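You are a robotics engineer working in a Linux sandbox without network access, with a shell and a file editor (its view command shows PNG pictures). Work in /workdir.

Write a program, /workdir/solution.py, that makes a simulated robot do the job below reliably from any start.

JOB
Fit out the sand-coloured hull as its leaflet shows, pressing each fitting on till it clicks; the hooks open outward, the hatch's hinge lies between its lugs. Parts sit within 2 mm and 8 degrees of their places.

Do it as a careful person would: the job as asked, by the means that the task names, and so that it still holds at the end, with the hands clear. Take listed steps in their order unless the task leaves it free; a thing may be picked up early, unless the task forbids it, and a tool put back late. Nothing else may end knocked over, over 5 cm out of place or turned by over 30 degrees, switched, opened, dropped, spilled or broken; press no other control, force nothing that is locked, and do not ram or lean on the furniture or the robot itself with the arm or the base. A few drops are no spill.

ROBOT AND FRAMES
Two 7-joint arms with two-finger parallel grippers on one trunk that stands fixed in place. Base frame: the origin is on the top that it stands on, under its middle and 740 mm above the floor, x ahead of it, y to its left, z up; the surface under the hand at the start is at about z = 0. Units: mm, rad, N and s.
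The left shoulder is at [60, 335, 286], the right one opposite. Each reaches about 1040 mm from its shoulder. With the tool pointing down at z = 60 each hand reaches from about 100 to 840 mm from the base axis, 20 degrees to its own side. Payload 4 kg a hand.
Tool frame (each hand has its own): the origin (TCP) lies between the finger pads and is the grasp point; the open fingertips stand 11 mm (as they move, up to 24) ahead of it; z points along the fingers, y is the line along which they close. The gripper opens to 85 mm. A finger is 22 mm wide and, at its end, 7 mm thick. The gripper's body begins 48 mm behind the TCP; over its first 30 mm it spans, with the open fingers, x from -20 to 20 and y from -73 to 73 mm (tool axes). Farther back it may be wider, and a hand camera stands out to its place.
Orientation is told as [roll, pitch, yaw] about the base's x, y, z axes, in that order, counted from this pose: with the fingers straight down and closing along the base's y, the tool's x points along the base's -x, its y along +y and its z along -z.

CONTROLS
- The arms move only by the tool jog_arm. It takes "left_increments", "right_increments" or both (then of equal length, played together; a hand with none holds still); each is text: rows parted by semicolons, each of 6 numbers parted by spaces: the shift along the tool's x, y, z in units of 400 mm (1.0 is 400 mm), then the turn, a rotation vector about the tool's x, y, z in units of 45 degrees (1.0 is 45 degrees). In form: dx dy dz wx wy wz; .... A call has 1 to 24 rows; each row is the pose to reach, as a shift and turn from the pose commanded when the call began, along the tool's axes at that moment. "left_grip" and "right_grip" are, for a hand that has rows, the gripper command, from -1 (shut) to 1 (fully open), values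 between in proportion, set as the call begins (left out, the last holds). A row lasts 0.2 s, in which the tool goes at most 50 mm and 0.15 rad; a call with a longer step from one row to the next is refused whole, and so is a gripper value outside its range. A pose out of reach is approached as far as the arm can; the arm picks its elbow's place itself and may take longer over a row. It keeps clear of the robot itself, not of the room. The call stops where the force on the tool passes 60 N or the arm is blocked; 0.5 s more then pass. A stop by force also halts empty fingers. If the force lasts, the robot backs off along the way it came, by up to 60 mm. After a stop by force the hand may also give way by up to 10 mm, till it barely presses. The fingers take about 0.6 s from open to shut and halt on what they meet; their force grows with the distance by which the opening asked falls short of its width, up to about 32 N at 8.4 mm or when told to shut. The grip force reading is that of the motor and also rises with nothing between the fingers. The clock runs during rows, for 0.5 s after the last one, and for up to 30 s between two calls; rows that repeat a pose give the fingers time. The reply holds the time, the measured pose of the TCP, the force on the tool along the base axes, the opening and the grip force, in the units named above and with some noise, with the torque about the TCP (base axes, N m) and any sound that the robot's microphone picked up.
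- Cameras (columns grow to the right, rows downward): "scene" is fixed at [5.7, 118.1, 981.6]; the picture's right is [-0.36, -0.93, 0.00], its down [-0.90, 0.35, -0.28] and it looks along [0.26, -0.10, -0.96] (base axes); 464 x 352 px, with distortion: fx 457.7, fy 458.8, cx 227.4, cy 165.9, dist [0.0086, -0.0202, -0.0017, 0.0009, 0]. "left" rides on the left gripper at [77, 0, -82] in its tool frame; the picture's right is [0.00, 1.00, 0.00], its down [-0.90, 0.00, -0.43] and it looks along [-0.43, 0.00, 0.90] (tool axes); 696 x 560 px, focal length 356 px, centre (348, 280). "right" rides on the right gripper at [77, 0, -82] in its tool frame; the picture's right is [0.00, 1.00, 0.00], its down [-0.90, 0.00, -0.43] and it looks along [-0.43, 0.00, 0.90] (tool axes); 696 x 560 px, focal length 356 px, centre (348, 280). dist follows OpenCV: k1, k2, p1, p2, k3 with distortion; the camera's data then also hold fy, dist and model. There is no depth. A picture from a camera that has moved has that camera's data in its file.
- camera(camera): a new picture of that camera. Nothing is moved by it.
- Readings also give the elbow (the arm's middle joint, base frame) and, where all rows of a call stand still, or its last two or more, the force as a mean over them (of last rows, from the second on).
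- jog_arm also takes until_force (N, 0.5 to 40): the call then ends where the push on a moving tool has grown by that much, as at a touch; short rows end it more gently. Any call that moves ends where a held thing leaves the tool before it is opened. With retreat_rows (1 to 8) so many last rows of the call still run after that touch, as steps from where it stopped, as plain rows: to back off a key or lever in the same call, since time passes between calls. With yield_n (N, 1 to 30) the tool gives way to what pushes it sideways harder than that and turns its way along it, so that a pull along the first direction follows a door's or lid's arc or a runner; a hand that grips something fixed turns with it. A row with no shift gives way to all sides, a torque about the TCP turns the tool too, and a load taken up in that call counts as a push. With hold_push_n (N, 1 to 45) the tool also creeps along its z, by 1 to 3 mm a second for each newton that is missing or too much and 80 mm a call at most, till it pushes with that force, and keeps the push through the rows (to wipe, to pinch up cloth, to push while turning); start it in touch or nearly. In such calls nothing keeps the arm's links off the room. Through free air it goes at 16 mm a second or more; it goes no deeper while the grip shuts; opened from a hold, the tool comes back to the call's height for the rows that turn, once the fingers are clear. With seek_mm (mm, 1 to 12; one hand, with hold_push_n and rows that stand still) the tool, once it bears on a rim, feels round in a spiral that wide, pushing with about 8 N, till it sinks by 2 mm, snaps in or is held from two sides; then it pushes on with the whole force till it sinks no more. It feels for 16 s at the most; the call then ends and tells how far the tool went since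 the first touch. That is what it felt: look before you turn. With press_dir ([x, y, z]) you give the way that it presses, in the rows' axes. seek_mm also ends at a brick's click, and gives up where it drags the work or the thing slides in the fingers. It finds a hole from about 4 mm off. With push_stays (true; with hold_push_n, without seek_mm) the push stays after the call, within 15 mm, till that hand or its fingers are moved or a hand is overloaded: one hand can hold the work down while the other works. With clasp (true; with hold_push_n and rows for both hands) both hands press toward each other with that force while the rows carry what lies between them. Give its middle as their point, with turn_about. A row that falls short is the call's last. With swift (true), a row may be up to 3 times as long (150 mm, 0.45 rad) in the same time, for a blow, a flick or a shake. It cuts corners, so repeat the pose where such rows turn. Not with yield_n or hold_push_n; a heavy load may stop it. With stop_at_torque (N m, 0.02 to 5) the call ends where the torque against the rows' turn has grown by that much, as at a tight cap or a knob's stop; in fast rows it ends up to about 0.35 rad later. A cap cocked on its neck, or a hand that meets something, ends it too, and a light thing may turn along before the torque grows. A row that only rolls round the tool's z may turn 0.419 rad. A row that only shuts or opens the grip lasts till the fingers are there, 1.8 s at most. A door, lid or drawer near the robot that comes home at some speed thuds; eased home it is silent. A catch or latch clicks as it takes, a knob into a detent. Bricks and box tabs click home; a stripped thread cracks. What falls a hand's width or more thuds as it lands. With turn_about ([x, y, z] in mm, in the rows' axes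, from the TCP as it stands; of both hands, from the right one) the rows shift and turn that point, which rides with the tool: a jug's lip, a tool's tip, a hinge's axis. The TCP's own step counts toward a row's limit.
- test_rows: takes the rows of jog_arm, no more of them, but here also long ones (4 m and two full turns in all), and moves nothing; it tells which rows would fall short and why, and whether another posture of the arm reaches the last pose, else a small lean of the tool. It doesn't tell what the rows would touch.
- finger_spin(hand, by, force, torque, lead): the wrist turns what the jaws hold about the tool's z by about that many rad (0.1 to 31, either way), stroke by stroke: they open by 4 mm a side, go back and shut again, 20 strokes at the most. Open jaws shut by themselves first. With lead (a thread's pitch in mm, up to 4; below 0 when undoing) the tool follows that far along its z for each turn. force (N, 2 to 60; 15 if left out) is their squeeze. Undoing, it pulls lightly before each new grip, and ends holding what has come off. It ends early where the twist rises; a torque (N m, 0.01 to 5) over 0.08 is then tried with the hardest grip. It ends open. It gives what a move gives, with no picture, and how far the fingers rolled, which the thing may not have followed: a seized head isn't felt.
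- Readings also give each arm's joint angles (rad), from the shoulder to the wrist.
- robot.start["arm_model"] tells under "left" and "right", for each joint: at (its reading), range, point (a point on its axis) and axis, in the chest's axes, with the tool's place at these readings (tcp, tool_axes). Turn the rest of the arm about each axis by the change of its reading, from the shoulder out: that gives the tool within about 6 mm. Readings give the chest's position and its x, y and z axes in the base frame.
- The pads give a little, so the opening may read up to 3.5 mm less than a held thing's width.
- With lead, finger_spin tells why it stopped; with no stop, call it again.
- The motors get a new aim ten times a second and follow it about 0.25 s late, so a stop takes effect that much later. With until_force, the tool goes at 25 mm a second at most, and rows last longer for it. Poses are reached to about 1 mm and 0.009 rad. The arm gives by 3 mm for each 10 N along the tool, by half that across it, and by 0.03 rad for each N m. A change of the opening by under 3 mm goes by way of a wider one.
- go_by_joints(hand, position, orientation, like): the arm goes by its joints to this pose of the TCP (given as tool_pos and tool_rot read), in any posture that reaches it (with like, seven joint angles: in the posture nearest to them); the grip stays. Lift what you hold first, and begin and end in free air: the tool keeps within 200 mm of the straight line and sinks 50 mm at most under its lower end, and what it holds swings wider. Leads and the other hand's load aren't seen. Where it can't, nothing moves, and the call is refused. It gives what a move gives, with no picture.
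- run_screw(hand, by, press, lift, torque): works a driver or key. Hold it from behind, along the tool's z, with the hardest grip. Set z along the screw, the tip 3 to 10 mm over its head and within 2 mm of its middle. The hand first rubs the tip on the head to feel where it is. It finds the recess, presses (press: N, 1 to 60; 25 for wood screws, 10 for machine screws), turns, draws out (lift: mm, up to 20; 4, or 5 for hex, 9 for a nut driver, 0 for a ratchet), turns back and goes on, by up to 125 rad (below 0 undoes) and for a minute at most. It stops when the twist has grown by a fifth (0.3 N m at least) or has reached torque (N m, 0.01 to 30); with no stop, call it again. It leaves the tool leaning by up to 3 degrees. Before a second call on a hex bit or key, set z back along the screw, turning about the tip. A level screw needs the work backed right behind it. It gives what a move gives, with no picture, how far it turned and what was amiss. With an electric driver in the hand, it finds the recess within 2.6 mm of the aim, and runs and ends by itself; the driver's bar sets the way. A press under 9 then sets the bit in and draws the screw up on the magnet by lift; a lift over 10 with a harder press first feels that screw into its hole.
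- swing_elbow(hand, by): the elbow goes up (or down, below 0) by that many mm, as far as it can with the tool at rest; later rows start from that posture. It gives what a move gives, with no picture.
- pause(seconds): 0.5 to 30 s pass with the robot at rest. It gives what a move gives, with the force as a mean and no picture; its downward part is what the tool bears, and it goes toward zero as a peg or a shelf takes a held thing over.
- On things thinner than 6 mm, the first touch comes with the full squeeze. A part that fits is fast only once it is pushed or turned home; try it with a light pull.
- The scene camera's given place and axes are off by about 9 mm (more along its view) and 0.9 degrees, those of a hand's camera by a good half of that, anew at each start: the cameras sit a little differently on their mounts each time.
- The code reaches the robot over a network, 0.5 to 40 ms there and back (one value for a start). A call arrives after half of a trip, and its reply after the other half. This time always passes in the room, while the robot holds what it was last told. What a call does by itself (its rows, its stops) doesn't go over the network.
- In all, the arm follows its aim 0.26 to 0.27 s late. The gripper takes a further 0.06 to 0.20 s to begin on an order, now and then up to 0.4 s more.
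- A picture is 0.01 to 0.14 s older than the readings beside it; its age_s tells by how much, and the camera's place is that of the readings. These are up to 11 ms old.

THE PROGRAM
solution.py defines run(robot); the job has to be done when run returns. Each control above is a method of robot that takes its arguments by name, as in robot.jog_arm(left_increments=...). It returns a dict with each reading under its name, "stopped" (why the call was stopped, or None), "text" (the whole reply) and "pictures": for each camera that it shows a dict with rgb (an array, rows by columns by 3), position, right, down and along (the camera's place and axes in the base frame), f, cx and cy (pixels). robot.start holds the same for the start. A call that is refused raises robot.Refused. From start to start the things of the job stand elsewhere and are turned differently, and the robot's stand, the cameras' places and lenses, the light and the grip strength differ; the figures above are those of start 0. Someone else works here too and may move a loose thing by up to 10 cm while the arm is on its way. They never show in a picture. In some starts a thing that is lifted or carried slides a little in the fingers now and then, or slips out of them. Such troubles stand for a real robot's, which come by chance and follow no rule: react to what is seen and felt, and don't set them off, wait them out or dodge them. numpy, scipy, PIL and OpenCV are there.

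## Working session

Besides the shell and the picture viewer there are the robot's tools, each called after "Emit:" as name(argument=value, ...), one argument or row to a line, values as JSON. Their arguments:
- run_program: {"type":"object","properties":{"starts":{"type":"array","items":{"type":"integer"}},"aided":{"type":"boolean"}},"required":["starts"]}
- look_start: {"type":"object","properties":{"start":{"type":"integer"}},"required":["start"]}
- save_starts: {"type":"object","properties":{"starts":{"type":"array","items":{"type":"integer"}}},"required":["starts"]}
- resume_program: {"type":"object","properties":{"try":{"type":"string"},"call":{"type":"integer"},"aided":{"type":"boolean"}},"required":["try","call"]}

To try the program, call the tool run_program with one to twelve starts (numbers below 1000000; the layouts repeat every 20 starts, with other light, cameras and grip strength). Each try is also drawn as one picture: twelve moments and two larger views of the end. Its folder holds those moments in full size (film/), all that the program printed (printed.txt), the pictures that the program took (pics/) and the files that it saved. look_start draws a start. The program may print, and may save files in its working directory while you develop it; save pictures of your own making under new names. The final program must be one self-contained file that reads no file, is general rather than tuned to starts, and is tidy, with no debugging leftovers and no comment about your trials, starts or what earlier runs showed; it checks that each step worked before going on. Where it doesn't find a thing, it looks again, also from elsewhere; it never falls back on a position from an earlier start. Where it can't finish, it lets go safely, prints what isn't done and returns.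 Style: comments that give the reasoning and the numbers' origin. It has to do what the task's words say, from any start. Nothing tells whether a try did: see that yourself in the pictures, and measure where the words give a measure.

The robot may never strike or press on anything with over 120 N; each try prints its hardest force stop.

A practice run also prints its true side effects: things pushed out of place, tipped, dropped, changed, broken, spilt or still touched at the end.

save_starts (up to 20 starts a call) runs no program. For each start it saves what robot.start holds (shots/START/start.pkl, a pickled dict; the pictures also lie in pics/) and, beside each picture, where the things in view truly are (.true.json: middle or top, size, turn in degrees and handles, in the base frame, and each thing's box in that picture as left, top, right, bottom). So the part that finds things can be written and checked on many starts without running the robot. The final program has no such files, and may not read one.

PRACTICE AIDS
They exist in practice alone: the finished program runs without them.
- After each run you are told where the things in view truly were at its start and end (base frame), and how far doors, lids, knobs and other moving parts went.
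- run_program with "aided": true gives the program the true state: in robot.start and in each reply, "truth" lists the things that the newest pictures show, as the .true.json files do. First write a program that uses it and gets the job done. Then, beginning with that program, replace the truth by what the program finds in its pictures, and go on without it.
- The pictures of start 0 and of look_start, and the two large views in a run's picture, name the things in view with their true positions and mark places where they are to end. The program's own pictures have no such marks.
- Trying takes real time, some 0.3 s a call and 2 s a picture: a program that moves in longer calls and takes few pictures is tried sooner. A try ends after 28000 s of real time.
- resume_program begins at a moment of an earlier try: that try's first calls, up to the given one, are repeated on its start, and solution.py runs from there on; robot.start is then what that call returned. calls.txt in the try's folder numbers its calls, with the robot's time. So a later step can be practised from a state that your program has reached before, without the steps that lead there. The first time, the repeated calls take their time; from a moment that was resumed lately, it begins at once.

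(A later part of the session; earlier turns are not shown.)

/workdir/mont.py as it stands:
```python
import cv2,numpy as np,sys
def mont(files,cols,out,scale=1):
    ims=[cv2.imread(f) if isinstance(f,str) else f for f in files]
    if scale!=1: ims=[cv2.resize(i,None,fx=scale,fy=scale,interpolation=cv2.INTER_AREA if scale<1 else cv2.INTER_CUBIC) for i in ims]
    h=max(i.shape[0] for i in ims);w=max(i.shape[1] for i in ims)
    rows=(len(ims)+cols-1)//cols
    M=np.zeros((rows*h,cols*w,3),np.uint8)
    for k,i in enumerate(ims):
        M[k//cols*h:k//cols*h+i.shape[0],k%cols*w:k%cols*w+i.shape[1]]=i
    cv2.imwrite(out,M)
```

```bash
cd /workdir; d=runs/011_start0; sed -n 8,15p $d/calls.txt; awk '/^#1[23] /,/^chest p/' $d/replies.txt | grep -E "^#|right_tool|right_grip|right_grasp|right_ft|stopp|time" | cut -c1-200; awk '/^#3[23] /,/^chest p/' $d/replies.txt | grep -E "^#|right_|stopp|time|heard" | grep -v -E "joint|elbow"| cut -c1-160; grep -A1 -B1 -n "thud" $d/replies.txt | head; ls $d/film
```

```text
8 14.3 s go_by_joints
9 15.1 s go_by_joints
10 16.1 s jog_arm
11 17.1 s go_by_joints
12 17.2 s camera
13 19.2 s go_by_joints
14 20.2 s pause
15 22.4 s go_by_joints
#12 camera {'camera': 'right'}
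#13 go_by_joints {'hand': 'right', 'position': [466.7, -96.6, 108.9], 'orientation': [0.0, 0.0, -1.5707963267948963], 'like': [0.5185167660254937, 0.6029856090896741, 0.0, 1.7165748846986082, -3.31834
time_s: 19.2
right_tool_pos: [442.3, 5.8, 103.6]
right_tool_rot: [-0.005, -0.003, -1.546]
right_ft_force: [0.5, -1.2, -0.2]
right_grip_width: 0.0
right_grasp_force: 26.5
#32 jog_arm {'right_increments': '0 0 0 0 0 0;0 0 0 0 0 0;0 0 0 0 0 0', 'hold_push_n': 10}
time_s: 39.7
right_tool_pos: [467.0, 217.8, 58.5]
right_tool_rot: [-0.002, 0.0, -1.567]
right_ft_force: [-1.9, -5.1, 10.2]
right_mean force: [-1.85, -3.53, 8.67]
right_wrist_torque: [-0.14, 0.04, -0.06]
right_grip_width: 21.9
right_grasp_force: 31.9
#33 jog_arm {'right_increments': '0 0 0 0 0 0', 'right_grip': -0.2941176470588235}
time_s: 41.1
right_tool_pos: [467.0, 217.7, 58.4]
right_tool_rot: [0.0, -0.002, -1.567]
right_ft_force: [-0.3, -0.8, -0.3]
right_mean force: [0.1, -0.13, 0.06]
right_wrist_torque: [0.0, 0.02, -0.02]
right_grip_width: 30.0
right_grasp_force: 0.0
00_0s.png
01_15s.png
02_32s.png
03_44s.png
04_62s.png
05_72s.png
06_89s.png
07_103s.png
08_122s.png
09_136s.png
10_159s.png
11_171s.png
```

```bash
cd /workdir; ls; wc -l *.py; cat lib0.py kin.py
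```

```text
ba.py
eng.py
hullfit.py
kin.py
lib0.py
mont.py
ortho.py
pics
runs
shots
solution.py
src
start0
t1.py
v
   55 ba.py
   56 eng.py
   61 hullfit.py
   29 kin.py
   91 lib0.py
   10 mont.py
   17 ortho.py
  154 solution.py
   21 t1.py
  494 total
import numpy as np, cv2, pickle, json
from scipy.spatial.transform import Rotation as Rot
R0=np.diag([-1.,1,-1])
def rpy(r,p,y): return Rot.from_euler('xyz',[r,p,y]).as_matrix()@R0
def rv(v): return Rot.from_rotvec(v).as_matrix()
def tool(yaw,tilt=0.,roll=0.): return rpy(0,0,yaw)@rv([0,tilt,0])@rv([roll,0,0])
class Bot:
    def __init__(s,robot):
        s.r=robot; s.last=robot.start; s.n=0; s.log=[]; s.yaw={'left':0.,'right':0.}
    def pose(s,h):
        return np.array(s.last[h+'_tool_pos'],float), rpy(*s.last[h+'_tool_rot'])
    def jog(s,**k):
        s.last=s.r.jog_arm(**k)
        t=s.last['text']
        for l in t.split('\n'):
            if not l.startswith(('left','right_','time','chest','right j','hardest','stops so','truth','stopped in row')) or 'leant' in l: pass
        return s.last
    def rows(s,h,poses):
        p,R=s.pose(h)
        out=[]
        for q,Q in poses:
            d=R.T@(np.array(q)-p)/400; w=Rot.from_matrix(R.T@Q).as_rotvec()/(np.pi/4)
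            out.append(' '.join('%.6f'%v for v in (*d,*w)))
        return ';'.join(out)
    def move(s,h,q,Q=None,grip=None,step=40,hold=1,**k):
        for it in range(5):
            p,R=s.pose(h)
            if Q is None: Q=R
            q=np.array(q,float)
            w=Rot.from_matrix(R.T@Q).as_rotvec()
            n=max(1,int(np.ceil(max(np.linalg.norm(q-p)/step,np.linalg.norm(w)/0.13))))
            poses=[(p+(q-p)*i/n,R@Rot.from_rotvec(w*i/n).as_matrix()) for i in range(1,min(n,22)+1)]
            poses+=[poses[-1]]*hold
            a={h+'_increments':s.rows(h,poses)}
            if grip is not None: a[h+'_grip']=grip
            r=s.jog(**a,**k)
            if n<=22 or r['stopped']: return r
    def go(s,h,q,yaw,tilt=0.,roll=0.,**k):
        p,R=s.pose(h); y0=s.yaw[h]; n=int(abs(yaw-y0)/2.)+1
        for i in range(1,n+1):
            r=s.move(h,p+(np.array(q)-p)*i/n,tool(y0+(yaw-y0)*i/n,tilt,roll),**k)
        s.yaw[h]=yaw
        return r
    def settle(s,h,q,Q=None,tol=.4,n=5):
        for i in range(n):
            if i and np.linalg.norm(s.pose(h)[0]-q)<tol: break
            s.move(h,q,Q)
    def grip(s,h,g):
        return s.jog(**{h+'_increments':'0 0 0 0 0 0',h+'_grip':g})
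    def shot(s,h,tag=''):
        r=s.r.camera(camera=h)
        s.log.append((tag,{**s.last,**r})); pickle.dump(s.log,open('log.pkl','wb'))
        return r
    def look(s,h,at,dist,tilt=0.,yaw=0.,tag='',roll=0.,zmin=100):
        Q=tool(yaw,tilt,roll)
        along=Q@np.array([-.43,0,.903]); c=np.array(at)-along*dist
        q=c-Q@np.array([77,0,-82.])
        assert q[2]>=zmin,q
        s.go(h,q,yaw,tilt,roll,hold=2)
        print(tag,q.round(),s.last[h+'_tool_pos'],s.last[h+'_tool_rot'],s.last[h+'_joint angles'])
        return s.shot(h,tag)
    def jgo(s,h,p,R,q3=0.):
        C=Chain(s.r.start,h);p=np.array(p,float);q=C.ik(p,R,q3)
        s.last=s.r.go_by_joints(hand=h,position=p.tolist(),orientation=Rot.from_matrix(R@R0).as_euler('xyz').tolist(),like=q.tolist())
        0 and print('jgo',h,p.round(),q.round(2),s.last[h+'_tool_pos'],np.round(s.last[h+'_joint angles'],2),s.last['time_s'],s.last['stopped'],[l for l in s.last['text'].split('\n') if 'leant' in l or 'way' in l])
        s.last=s.r.pause(seconds=.5)
def camat(c,at,down):
    # tool pose that puts the camera at c looking at `at`, picture's down about `down`
    z=np.array(at,float)-c;z/=np.linalg.norm(z);x=np.cross(down,z);x/=np.linalg.norm(x)
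    Rc=np.c_[x,np.cross(z,x),z];a=np.arcsin(.4308)
    M=np.array([[0,1,0],[-np.cos(a),0,-np.sin(a)],[-np.sin(a),0,np.cos(a)]]).T
    R=Rc@M.T;return c-R@[77,0,-82.],R
def tip(w): return np.interp(w,[0,13,30,51,68,85],[24.1,24.1,23.6,20.8,16.8,11])
def fine(b,h,p,R,tol=.3):
    for i in range(4):
        b.last=b.r.go_by_joints(hand=h,position=list(map(float,p)),orientation=Rot.from_matrix(R@R0).as_euler('xyz').tolist(),like=b.last[h+'_joint angles'])
        pass
        if np.linalg.norm((b.pose(h)[0]-p)[:2])<tol: break
def push(b,h,F,n,**k): return b.jog(**{h+'_increments':';'.join(['0 0 0 0 0 0']*n)},hold_push_n=F,**k)
class Spy:
    def __init__(s,r): s.r=r; s.start=r.start; s.Refused=r.Refused; s.n=0; s.f=open('replies.txt','w')
    def __getattr__(s,k):
        def f(**a):
            s.n+=1
            try: r=getattr(s.r,k)(**a)
            except s.Refused as e: print('   !!',s.n,k,e); raise
            s.f.write('#%d %s %s\n%s\n'%(s.n,k,str(a)[:200],r['text'].split('truth')[0]));s.f.flush()
            for l in r['text'].split('\n'):
                if k!='camera' and (not l.startswith(('left','right','time','chest','hardest','stops so','truth')) or 'leant' in l or 'hand' in l[:12]): print('   >>',s.n,k,l[:200])
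            return r
        return f
import numpy as np
from scipy.spatial.transform import Rotation as Rot
def hat(a): return np.array([[0,-a[2],a[1]],[a[2],0,-a[0]],[-a[1],a[0],0]])
class Chain:
    def __init__(s,start,h):
        m=start['arm_model'][h];C=np.array(start['chest axes']).T;c=np.array(start['chest position'])
        s.at=np.array(m['at']);s.lim=np.array(m['range']);s.pt=np.array(m['point'])@C.T+c
        a=np.array(m['axis'])@C.T;s.ax=a/np.linalg.norm(a,axis=1)[:,None]
        s.K=[hat(a) for a in s.ax];s.K2=[k@k for k in s.K]
        s.tcp=C@np.array(m['tcp'])+c;s.R=Rot.from_matrix(C@np.array(m['tool_axes']).T).as_matrix()
    def fk(s,q):
        R=np.eye(3);t=np.zeros(3);P=[];A=[]
        for i,d in enumerate(np.asarray(q)-s.at):
            P.append(R@s.pt[i]+t);A.append(R@s.ax[i])
            R=R@(np.eye(3)+np.sin(d)*s.K[i]+(1-np.cos(d))*s.K2[i]);t=P[-1]-R@s.pt[i]
        return R@s.tcp+t,R@s.R,np.array(P),np.array(A)
    def ik(s,p,R,q3=0.,q=None):
        if q is None:
            w=p-R[:,2]*310-s.pt[1];az=np.arctan2(w[1],w[0])*np.sign(s.ax[0,2])
            q=np.array([az,.5,q3,1.6,0,1.,0]);Rn=s.fk(q)[1]
            q[6]=np.arctan2(R[:,0]@Rn[:,1],R[:,0]@Rn[:,0])*np.sign(s.fk(q)[3][6]@Rn[:,2])
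        q=np.array(q,float);q[2]=q3;idx=[0,1,3,4,5,6]
        for it in range(40):
            t,Rn,P,A=s.fk(q);e=np.r_[p-t,300*Rot.from_matrix(R@Rn.T).as_rotvec()]
            if abs(e).max()<.05:
                return (q+np.pi)%(2*np.pi)-np.pi
            J=np.c_[np.cross(A,t-P),300*A].T[:,idx]
            d=J.T@np.linalg.solve(J@J.T+25*np.eye(6),e);q[idx]+=d/max(1,abs(d).max()/.5)
        return None
```

```bash
cd /workdir; cat eng.py hullfit.py ba.py ortho.py
```

```text
import numpy as np, cv2
from scipy.spatial import ConvexHull
from scipy.spatial.transform import Rotation as Rot
from scipy.optimize import least_squares
def rv(v): return Rot.from_rotvec(v).as_matrix()
def box(x0,x1,y0,y1,z0,z1): return np.array([[x,y,z] for x in (x0,x1) for y in (y0,y1) for z in (z0,z1)],float)
def turned(x,y,*rings,n=24):
    a=np.arange(n)*2*np.pi/n
    return np.vstack([np.c_[x+r*np.cos(a),y+r*np.sin(a),np.full(n,z)] for r,z in rings])
class Model:
    def __init__(s,solids,step=1.):
        s.planes=[];s.kind=np.array([k for k,_ in solids]);A=[];off=0
        s.verts=np.vstack([v for _,v in solids])
        for si,(k,v) in enumerate(solids):
            h=ConvexHull(v);eq=h.equations
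            s.planes.append(eq[np.unique(eq.round(5),axis=0,return_index=True)[1]])
            for i,nb in enumerate(h.neighbors):
                for c,j in enumerate(nb):
                    if j>i and eq[i,:3]@eq[j,:3]<.9999:
                        a,b=np.delete(h.simplices[i],c); n=max(1,int(round(np.linalg.norm(v[a]-v[b])/step)))
                        for t in (np.arange(n)+.5)/n: A.append([a+off,b+off,t,si,*eq[i,:3],*eq[j,:3]])
            off+=len(v)
        A=np.array(A);s.a=A[:,0].astype(int);s.b=A[:,1].astype(int);s.t=A[:,2:3];s.solid=A[:,3].astype(int);s.n1=A[:,4:7];s.n2=A[:,7:]
        s.P=s.verts[s.a]*(1-s.t)+s.verts[s.b]*s.t;s.T=s.verts[s.b]-s.verts[s.a]
    def cast(s,c,D):
        best=np.full(len(D),np.inf);who=np.full(len(D),-1)
        for i,pl in enumerate(s.planes):
            nd=D@pl[:,:3].T;t=-(pl[:,:3]@c+pl[:,3])/np.where(abs(nd)<1e-12,1e-12,nd)
            t0=np.where(nd<0,t,-np.inf).max(1);t1=np.where(nd>=0,t,np.inf).min(1)
            hit=(t0<t1)&(t0>0)&(t0<best);best[hit]=t0[hit];who[hit]=i
        return best,who
    def outline(s,c,R,f,kinds,margin=2.):
        # c,R: camera in the model frame
        D=s.P-c
        i=np.flatnonzero(((D*s.n1).sum(1)*(D*s.n2).sum(1)<0)&np.isin(s.kind[s.solid],kinds))
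        Y=D[i]@R; i=i[Y[:,2]>20];Y=Y[Y[:,2]>20]
        N=np.cross(D[i],s.T[i]);N*=np.sign((N*(s.n1[i]+s.n2[i])).sum(1))[:,None]
        n=(N@R)[:,:2];n/=np.linalg.norm(n,axis=1)[:,None]+1e-12
        u=Y[:,:2]/Y[:,2:]; ok=np.ones(len(i),bool);k=s.kind[s.solid[i]]
        for o in (-margin,-.3,.3,margin):
            t,w=s.cast(c,np.c_[u+n*o/f,np.ones(len(u))]@R.T)
            same=(w>=0)&(s.kind[w]==k)
            ok&=same if o<0 else ~same&((t>Y[:,2])|(s.kind[w]=='sand'))
        return i[ok],u[ok]*f,n[ok]
def edges(img,uv,n,w,reach):
    s=np.arange(-reach-1,reach+1.01,.5,dtype=np.float32)
    P=(uv[:,None]+n[:,None]*s[None,:,None]).astype(np.float32)
    I=cv2.remap(img,P[...,0],P[...,1],cv2.INTER_CUBIC)
    prof=(I*w[:,None]).sum(2);g=prof[:,2:]-prof[:,:-2];s=s[1:-1]
    pk=(g[:,1:-1]>=g[:,2:])&(g[:,1:-1]>g[:,:-2])
    sc=np.where(pk,g[:,1:-1]*np.exp(-.5*(s[1:-1]/reach)**2),-1);k=sc.argmax(1)+1;r=np.arange(len(k))
    a,b,c=g[r,k-1],g[r,k],g[r,k+1]
    d=s[k]+.25*(a-c)/np.minimum(a-2*b+c,-1e-6)
    H,W=img.shape[:2]
    ins=(uv[:,0]>reach+3)&(uv[:,0]<W-reach-4)&(uv[:,1]>reach+3)&(uv[:,1]<H-reach-4)
    return d,np.where((sc.max(1)>0)&ins,b,0)
from eng import *
from ba import load,cam,proj
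from mont import mont
import json,sys
Q=dict(dw=42.7,dz=52,gy=-128.5,gz=45,gk=-106.5,ry=132.5,r2=138,r2z=42,hx=15.8,hy=-159.8,hw=8,hz=32,hz0=14,fx=51,fy0=-160,fy1=153,fw=6,fl=10.7,fz=24,fz0=12,
 sw=21.5,sy=168.8,sz=31,sz0=12,pr=3,pt=1.7,pc=1.6,by=-123,br=10,bz=52,wz=63,p1=-38.3,p2=-10,pz=53,pzt=60,ky=57.7,kz=53,kzt=60,bx=11,bpy=157.8,bzt=41)
def solids(q):
    g=type('o',(),q)
    S=[('sand',np.array([[x,y,z] for x in(-g.dw,g.dw) for y,z in((g.gy,g.gz),(g.gk,g.dz),(g.ry,g.dz),(g.r2,g.r2z))]))]
    S+=[('dark',box(-42,42,-146,-128,12,42)),('sand',box(-42,42,-120,138,12,41))]
    for s in(-1,1):
        S.append(('dark',np.array([[s*x,y,z] for x in(46,64) for y,z in((-148,22),(-148,34),(-135,44),(-100,58),(100,58),(132,44),(145,34),(145,22),(130,10),(-130,10))])))
        S.append(('sand',box(s*g.hx-g.hw,s*g.hx+g.hw,g.hy-g.hw,g.hy+g.hw,g.hz0,g.hz)))
        for y in(g.fy0,g.fy1): S.append(('sand',box(s*g.fx-g.fl,s*g.fx+g.fl,y-g.fw,y+g.fw,g.fz0,g.fz)))
        S.append(('sand',box(s*44,s*60,-155,-146,12,22)));S.append(('sand',box(s*44,s*60,138,148,12,20)))
        S.append(('sand',box(s*25,s*38,-152,-144,20,36)));S.append(('sand',box(s*25,s*30,136,143,20,36)))
    S.append(('sand',box(-42,42,-153,-145,12,20)))
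    S.append(('sand',box(-g.sw,g.sw,130,g.sy,g.sz0,g.sz)))
    S.append(('sand',turned(0,g.by,(g.br,44),(g.br,g.bz))))
    S.append(('sand',box(-23,23,-51,3,50,g.pz)));S.append(('sand',turned(0,57.7,(20,50),(20,g.kz))))
    for x,y,z0,z1 in((0,g.by,g.bz,g.wz),(0,g.p1,g.pz,g.pzt),(0,g.p2,g.pz,g.pzt),(0,g.ky,g.kz,g.kzt),(g.bx,g.bpy,g.sz,g.bzt),(-g.bx,g.bpy,g.sz,g.bzt)):
        S.append(('pin',turned(x,y,(g.pr,z0),(g.pr,z1-g.pc),(g.pt,z1))))
    return S
WT={'sand':[-1,0,1],'pin':[1,.3,-.7]}
FM=np.zeros((560,696),np.uint8)
cv2.fillPoly(FM,[np.array(a) for a in([[0,470],[150,350],[225,345],[225,420],[170,560],[0,560]],[[696,470],[546,350],[471,345],[471,420],[526,560],[696,560]])],1)
if __name__=='__main__':
    np.set_printoptions(suppress=True,linewidth=170,precision=3)
    V=load('runs/005_start0/log.pkl')[:-2]+[p for p in load('runs/003_start0/log.pkl') if p['position'][2]<300 and p['position'][0]>200]
    for p in V: p['im']=cv2.GaussianBlur(p['rgb'].astype(np.float32),(0,0),.6)
    names=list(Q);q0=np.array([Q[k] for k in names],float);q=q0.copy()
    m=np.array([-0.4,-0.5,6.7,0.0045,0.0005,-0.0008]);H=np.zeros(3)
    vs=lambda q:np.vstack([v for _,v in solids(dict(zip(names,q)))])
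    dV=np.stack([vs(q+e)-vs(q) for e in np.eye(len(q))],-1)
    def world(H,P): return P@rv([0,0,H[1]]).T+[415+H[0],65,0]
    for reach in (5,4,3,2,2):
        M=Model(solids(dict(zip(names,q))),1.0);O=[]
        for p in V:
            c,R=cam(p,m);Rh=rv([0,0,H[1]]);i,u,n=M.outline(Rh.T@(c-[415+H[0],65,0]),Rh.T@R,p['f'],['sand','pin'])
            u=u+[p['cx'],p['cy']];ok=(u[:,0]>5)&(u[:,0]<690)&(u[:,1]>5)&(u[:,1]<554)
            ok[ok]=FM[u[ok,1].astype(int),u[ok,0].astype(int)]==0
            ok&=~np.isin(M.solid[i],[2,7,8,9,10,15,16,17,18,19])
            i,u,n=i[ok],u[ok],n[ok]
            if len(i)<5: O.append(None);continue
            d,g=edges(p['im'],u,n,np.array([WT[k] for k in M.kind[M.solid[i]]],np.float32),reach);ok=g>6
            i=i[ok];O.append((i,(u+n*d[:,None])[ok],n[ok],dV[M.a[i]]*(1-M.t[i,:,None])+dV[M.b[i]]*M.t[i,:,None]))
        def rview(p,o,m,H,dq,f=0): 
            uv=proj(p,m,world(H,M.P[o[0]]+o[3]@dq)); return ((uv+(uv-[348,280])*f-o[1])*o[2]).sum(1)
        def res(x): return np.concatenate([rview(p,o,x[:6],x[6:9],x[9:]-q)for p,o in zip(V,O) if o]+[(x[9:]-q0)*.3,x[8:9]])
        s=least_squares(res,np.r_[m,H,q],loss='cauchy',f_scale=reach*.15,x_scale='jac',max_nfev=15)
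        print(len(s.fun),np.median(abs(s.fun)),s.x[:9]*[1,1,1,1e3,1e3,1e3,1,1e3,1]);m=s.x[:6];H=s.x[6:9];dq=s.x[9:]-q;q=s.x[9:]
    print({k:round(float(v),2) for k,v in zip(names,q)})
    ims=[]
    for k,(p,o) in enumerate(zip(V,O)):
        if not o: continue
        s=least_squares(lambda x:np.r_[rview(p,o,m+[x[0],x[1],x[2],0,0,0],H,dq),x*.1],np.zeros(3),loss='cauchy',f_scale=.3)
        print(k,len(o[0]),np.median(abs(rview(p,o,m,H,dq))).round(2),np.median(abs(s.fun)).round(2),s.x.round(2),end=' | ')
        im=cv2.resize(p['rgb'][:,:,::-1],None,fx=2,fy=2,interpolation=cv2.INTER_CUBIC)
        for (u,v),r in zip(proj(p,m,world(H,M.P[o[0]])),rview(p,o,m,H,dq)): cv2.circle(im,(int(u*2+1),int(v*2+1)),1,(0,255,0) if abs(r)<.6 else (0,0,255),-1)
        ims.append(im[200:900,300:1100])
    mont([ims[k] for k in(0,7,9,17)],2,'v/a.png')
import numpy as np,cv2,pickle,sys
from scipy.optimize import least_squares
from scipy.spatial.transform import Rotation as Rot
from scipy.sparse import lil_matrix
from lib0 import rpy,rv
def camof(p): return np.array(p['position'],float),np.array([p['right'],p['down'],p['along']],float).T
def load(path,h='right',tags=None):
    L=pickle.load(open(path,'rb'))
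    return [dict(r['pictures'][h],tag=t,rd=r,truth=r.get('truth')) for t,r in L if h in r['pictures'] and (tags is None or t in tags)]
def cam(p,m):
    c,R=camof(p); return c+R@m[:3],R@rv(m[3:6])
def proj(p,m,X):
    c,R=cam(p,m); Y=(X-c)@R; return Y[...,:2]/Y[...,2:]*p['f']+[p['cx'],p['cy']]
def ray(p,m,uv):
    c,R=cam(p,m); uv=np.atleast_2d(uv); d=np.c_[(uv-[p['cx'],p['cy']])/p['f'],np.ones(len(uv))]@R.T
    return c,d/np.linalg.norm(d,axis=1)[:,None]
def tri(c1,d1,c2,d2):
    b=(d1*d2).sum(1); w=c1-c2; d=d1@w; e=d2@w; den=1-b*b+1e-12
    s=(b*e-d)/den; t=(e-b*d)/den
    P=c1+d1*s[:,None];Q=c2+d2*t[:,None]
    return (P+Q)/2,np.linalg.norm(P-Q,axis=1),b
if __name__=='__main__':
    V=load(sys.argv[1])[:-3]
    sift=cv2.SIFT_create(contrastThreshold=.02,enable_precise_upscale=True)
    F=[sift.detectAndCompute(cv2.cvtColor(p['rgb'],cv2.COLOR_RGB2GRAY),None) for p in V]
    M=[];m=np.zeros(6)
    for i in range(len(V)):
        for j in range(i):
            mm=[a for a,b in cv2.BFMatcher().knnMatch(F[i][1],F[j][1],k=2) if a.distance<.6*b.distance]
            if len(mm)<5: continue
            a=np.array([F[i][0][x.queryIdx].pt for x in mm]);b=np.array([F[j][0][x.trainIdx].pt for x in mm])
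            X,g,cs=tri(*ray(V[i],m,a),*ray(V[j],m,b))
            ok=(g<12)&(X[:,2]>-15)&(X[:,2]<90)&(cs<.99)
            if ok.sum()>=4: M.append((i,j,a[ok],b[ok]))
    print(len(M),sum(len(x[2]) for x in M))
    def res(x,pv=False):
        o=[]
        for i,j,a,b in M:
            mi=x[:6]+(x[9+6*i:15+6*i] if pv else 0);mj=x[:6]+(x[9+6*j:15+6*j] if pv else 0)
            def fix(u): 
                d=(u-[348,280]-x[7:9]); return d/(1+x[6])+[348,280]
            c1,d1=ray(V[i],mi,fix(a));c2,d2=ray(V[j],mj,fix(b))
            n=np.cross(d1,d2);n/=np.linalg.norm(n,axis=1)[:,None]
            o.append(n@(c1-c2))
        if pv: o.append((x[9:].reshape(-1,6)/[1,1,1,.005,.005,.005]).ravel()*.15)
        o.append(x[6:9]*W)
        return np.concatenate(o)
    for W in (np.array([1e5,1e3,1e3]),np.array([0,0,0.])):
        x=np.zeros(9)
        for fs in (3,1,.3): x=least_squares(res,x,loss='cauchy',f_scale=fs,x_scale=[1,1,1,.005,.005,.005,.005,1,1]).x
        print(x.round(4),np.median(abs(res(x))))
    W=np.array([1e5,1e3,1e3]);x[6:]=0
    s=least_squares(res,np.r_[x,np.zeros(6*len(V))],args=(True,),loss='cauchy',f_scale=.3,x_scale='jac',max_nfev=20)
    np.set_printoptions(suppress=True,linewidth=150)
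    print(s.x[:9].round(4),np.median(abs(s.fun)));print(s.x[9:].reshape(-1,6).std(0).round(4))
from ba import *
from mont import mont
def ortho(p,m,x0,x1,y0,y1,z,s=8,grid=10):
    xs=np.arange(x0,x1,1/s);ys=np.arange(y0,y1,1/s)
    X=np.stack(np.broadcast_arrays(xs[:,None],ys[None],z),-1)
    uv=proj(p,m,X).astype(np.float32)
    im=cv2.remap(p['rgb'][:,:,::-1],uv[...,0],uv[...,1],cv2.INTER_CUBIC)
    for x in range(int(np.ceil(x0/grid)*grid),x1,grid):
        cv2.line(im,(0,int((x-x0)*s)),(8,int((x-x0)*s)),(0,255,255));cv2.putText(im,str(x),(9,int((x-x0)*s)+4),0,.35,(0,255,255))
        for y in range(int(np.ceil(y0/grid)*grid),y1,grid): cv2.circle(im,(int((y-y0)*s),int((x-x0)*s)),1,(0,0,255),-1)
    for y in range(int(np.ceil(y0/grid)*grid),y1,grid):
        cv2.line(im,(int((y-y0)*s),0),(int((y-y0)*s),8),(0,255,255));cv2.putText(im,str(y),(int((y-y0)*s)-10,20),0,.35,(0,255,255))
    return im
def crop(p,m,X,r=60,s=4):
    u,v=proj(p,m,np.array(X,float)).round().astype(int)
    im=cv2.copyMakeBorder(p['rgb'][:,:,::-1],400,400,400,400,0)[v+400-r:v+400+r,u+400-r:u+400+r]
    return cv2.resize(im,None,fx=s,fy=s,interpolation=cv2.INTER_CUBIC)
```

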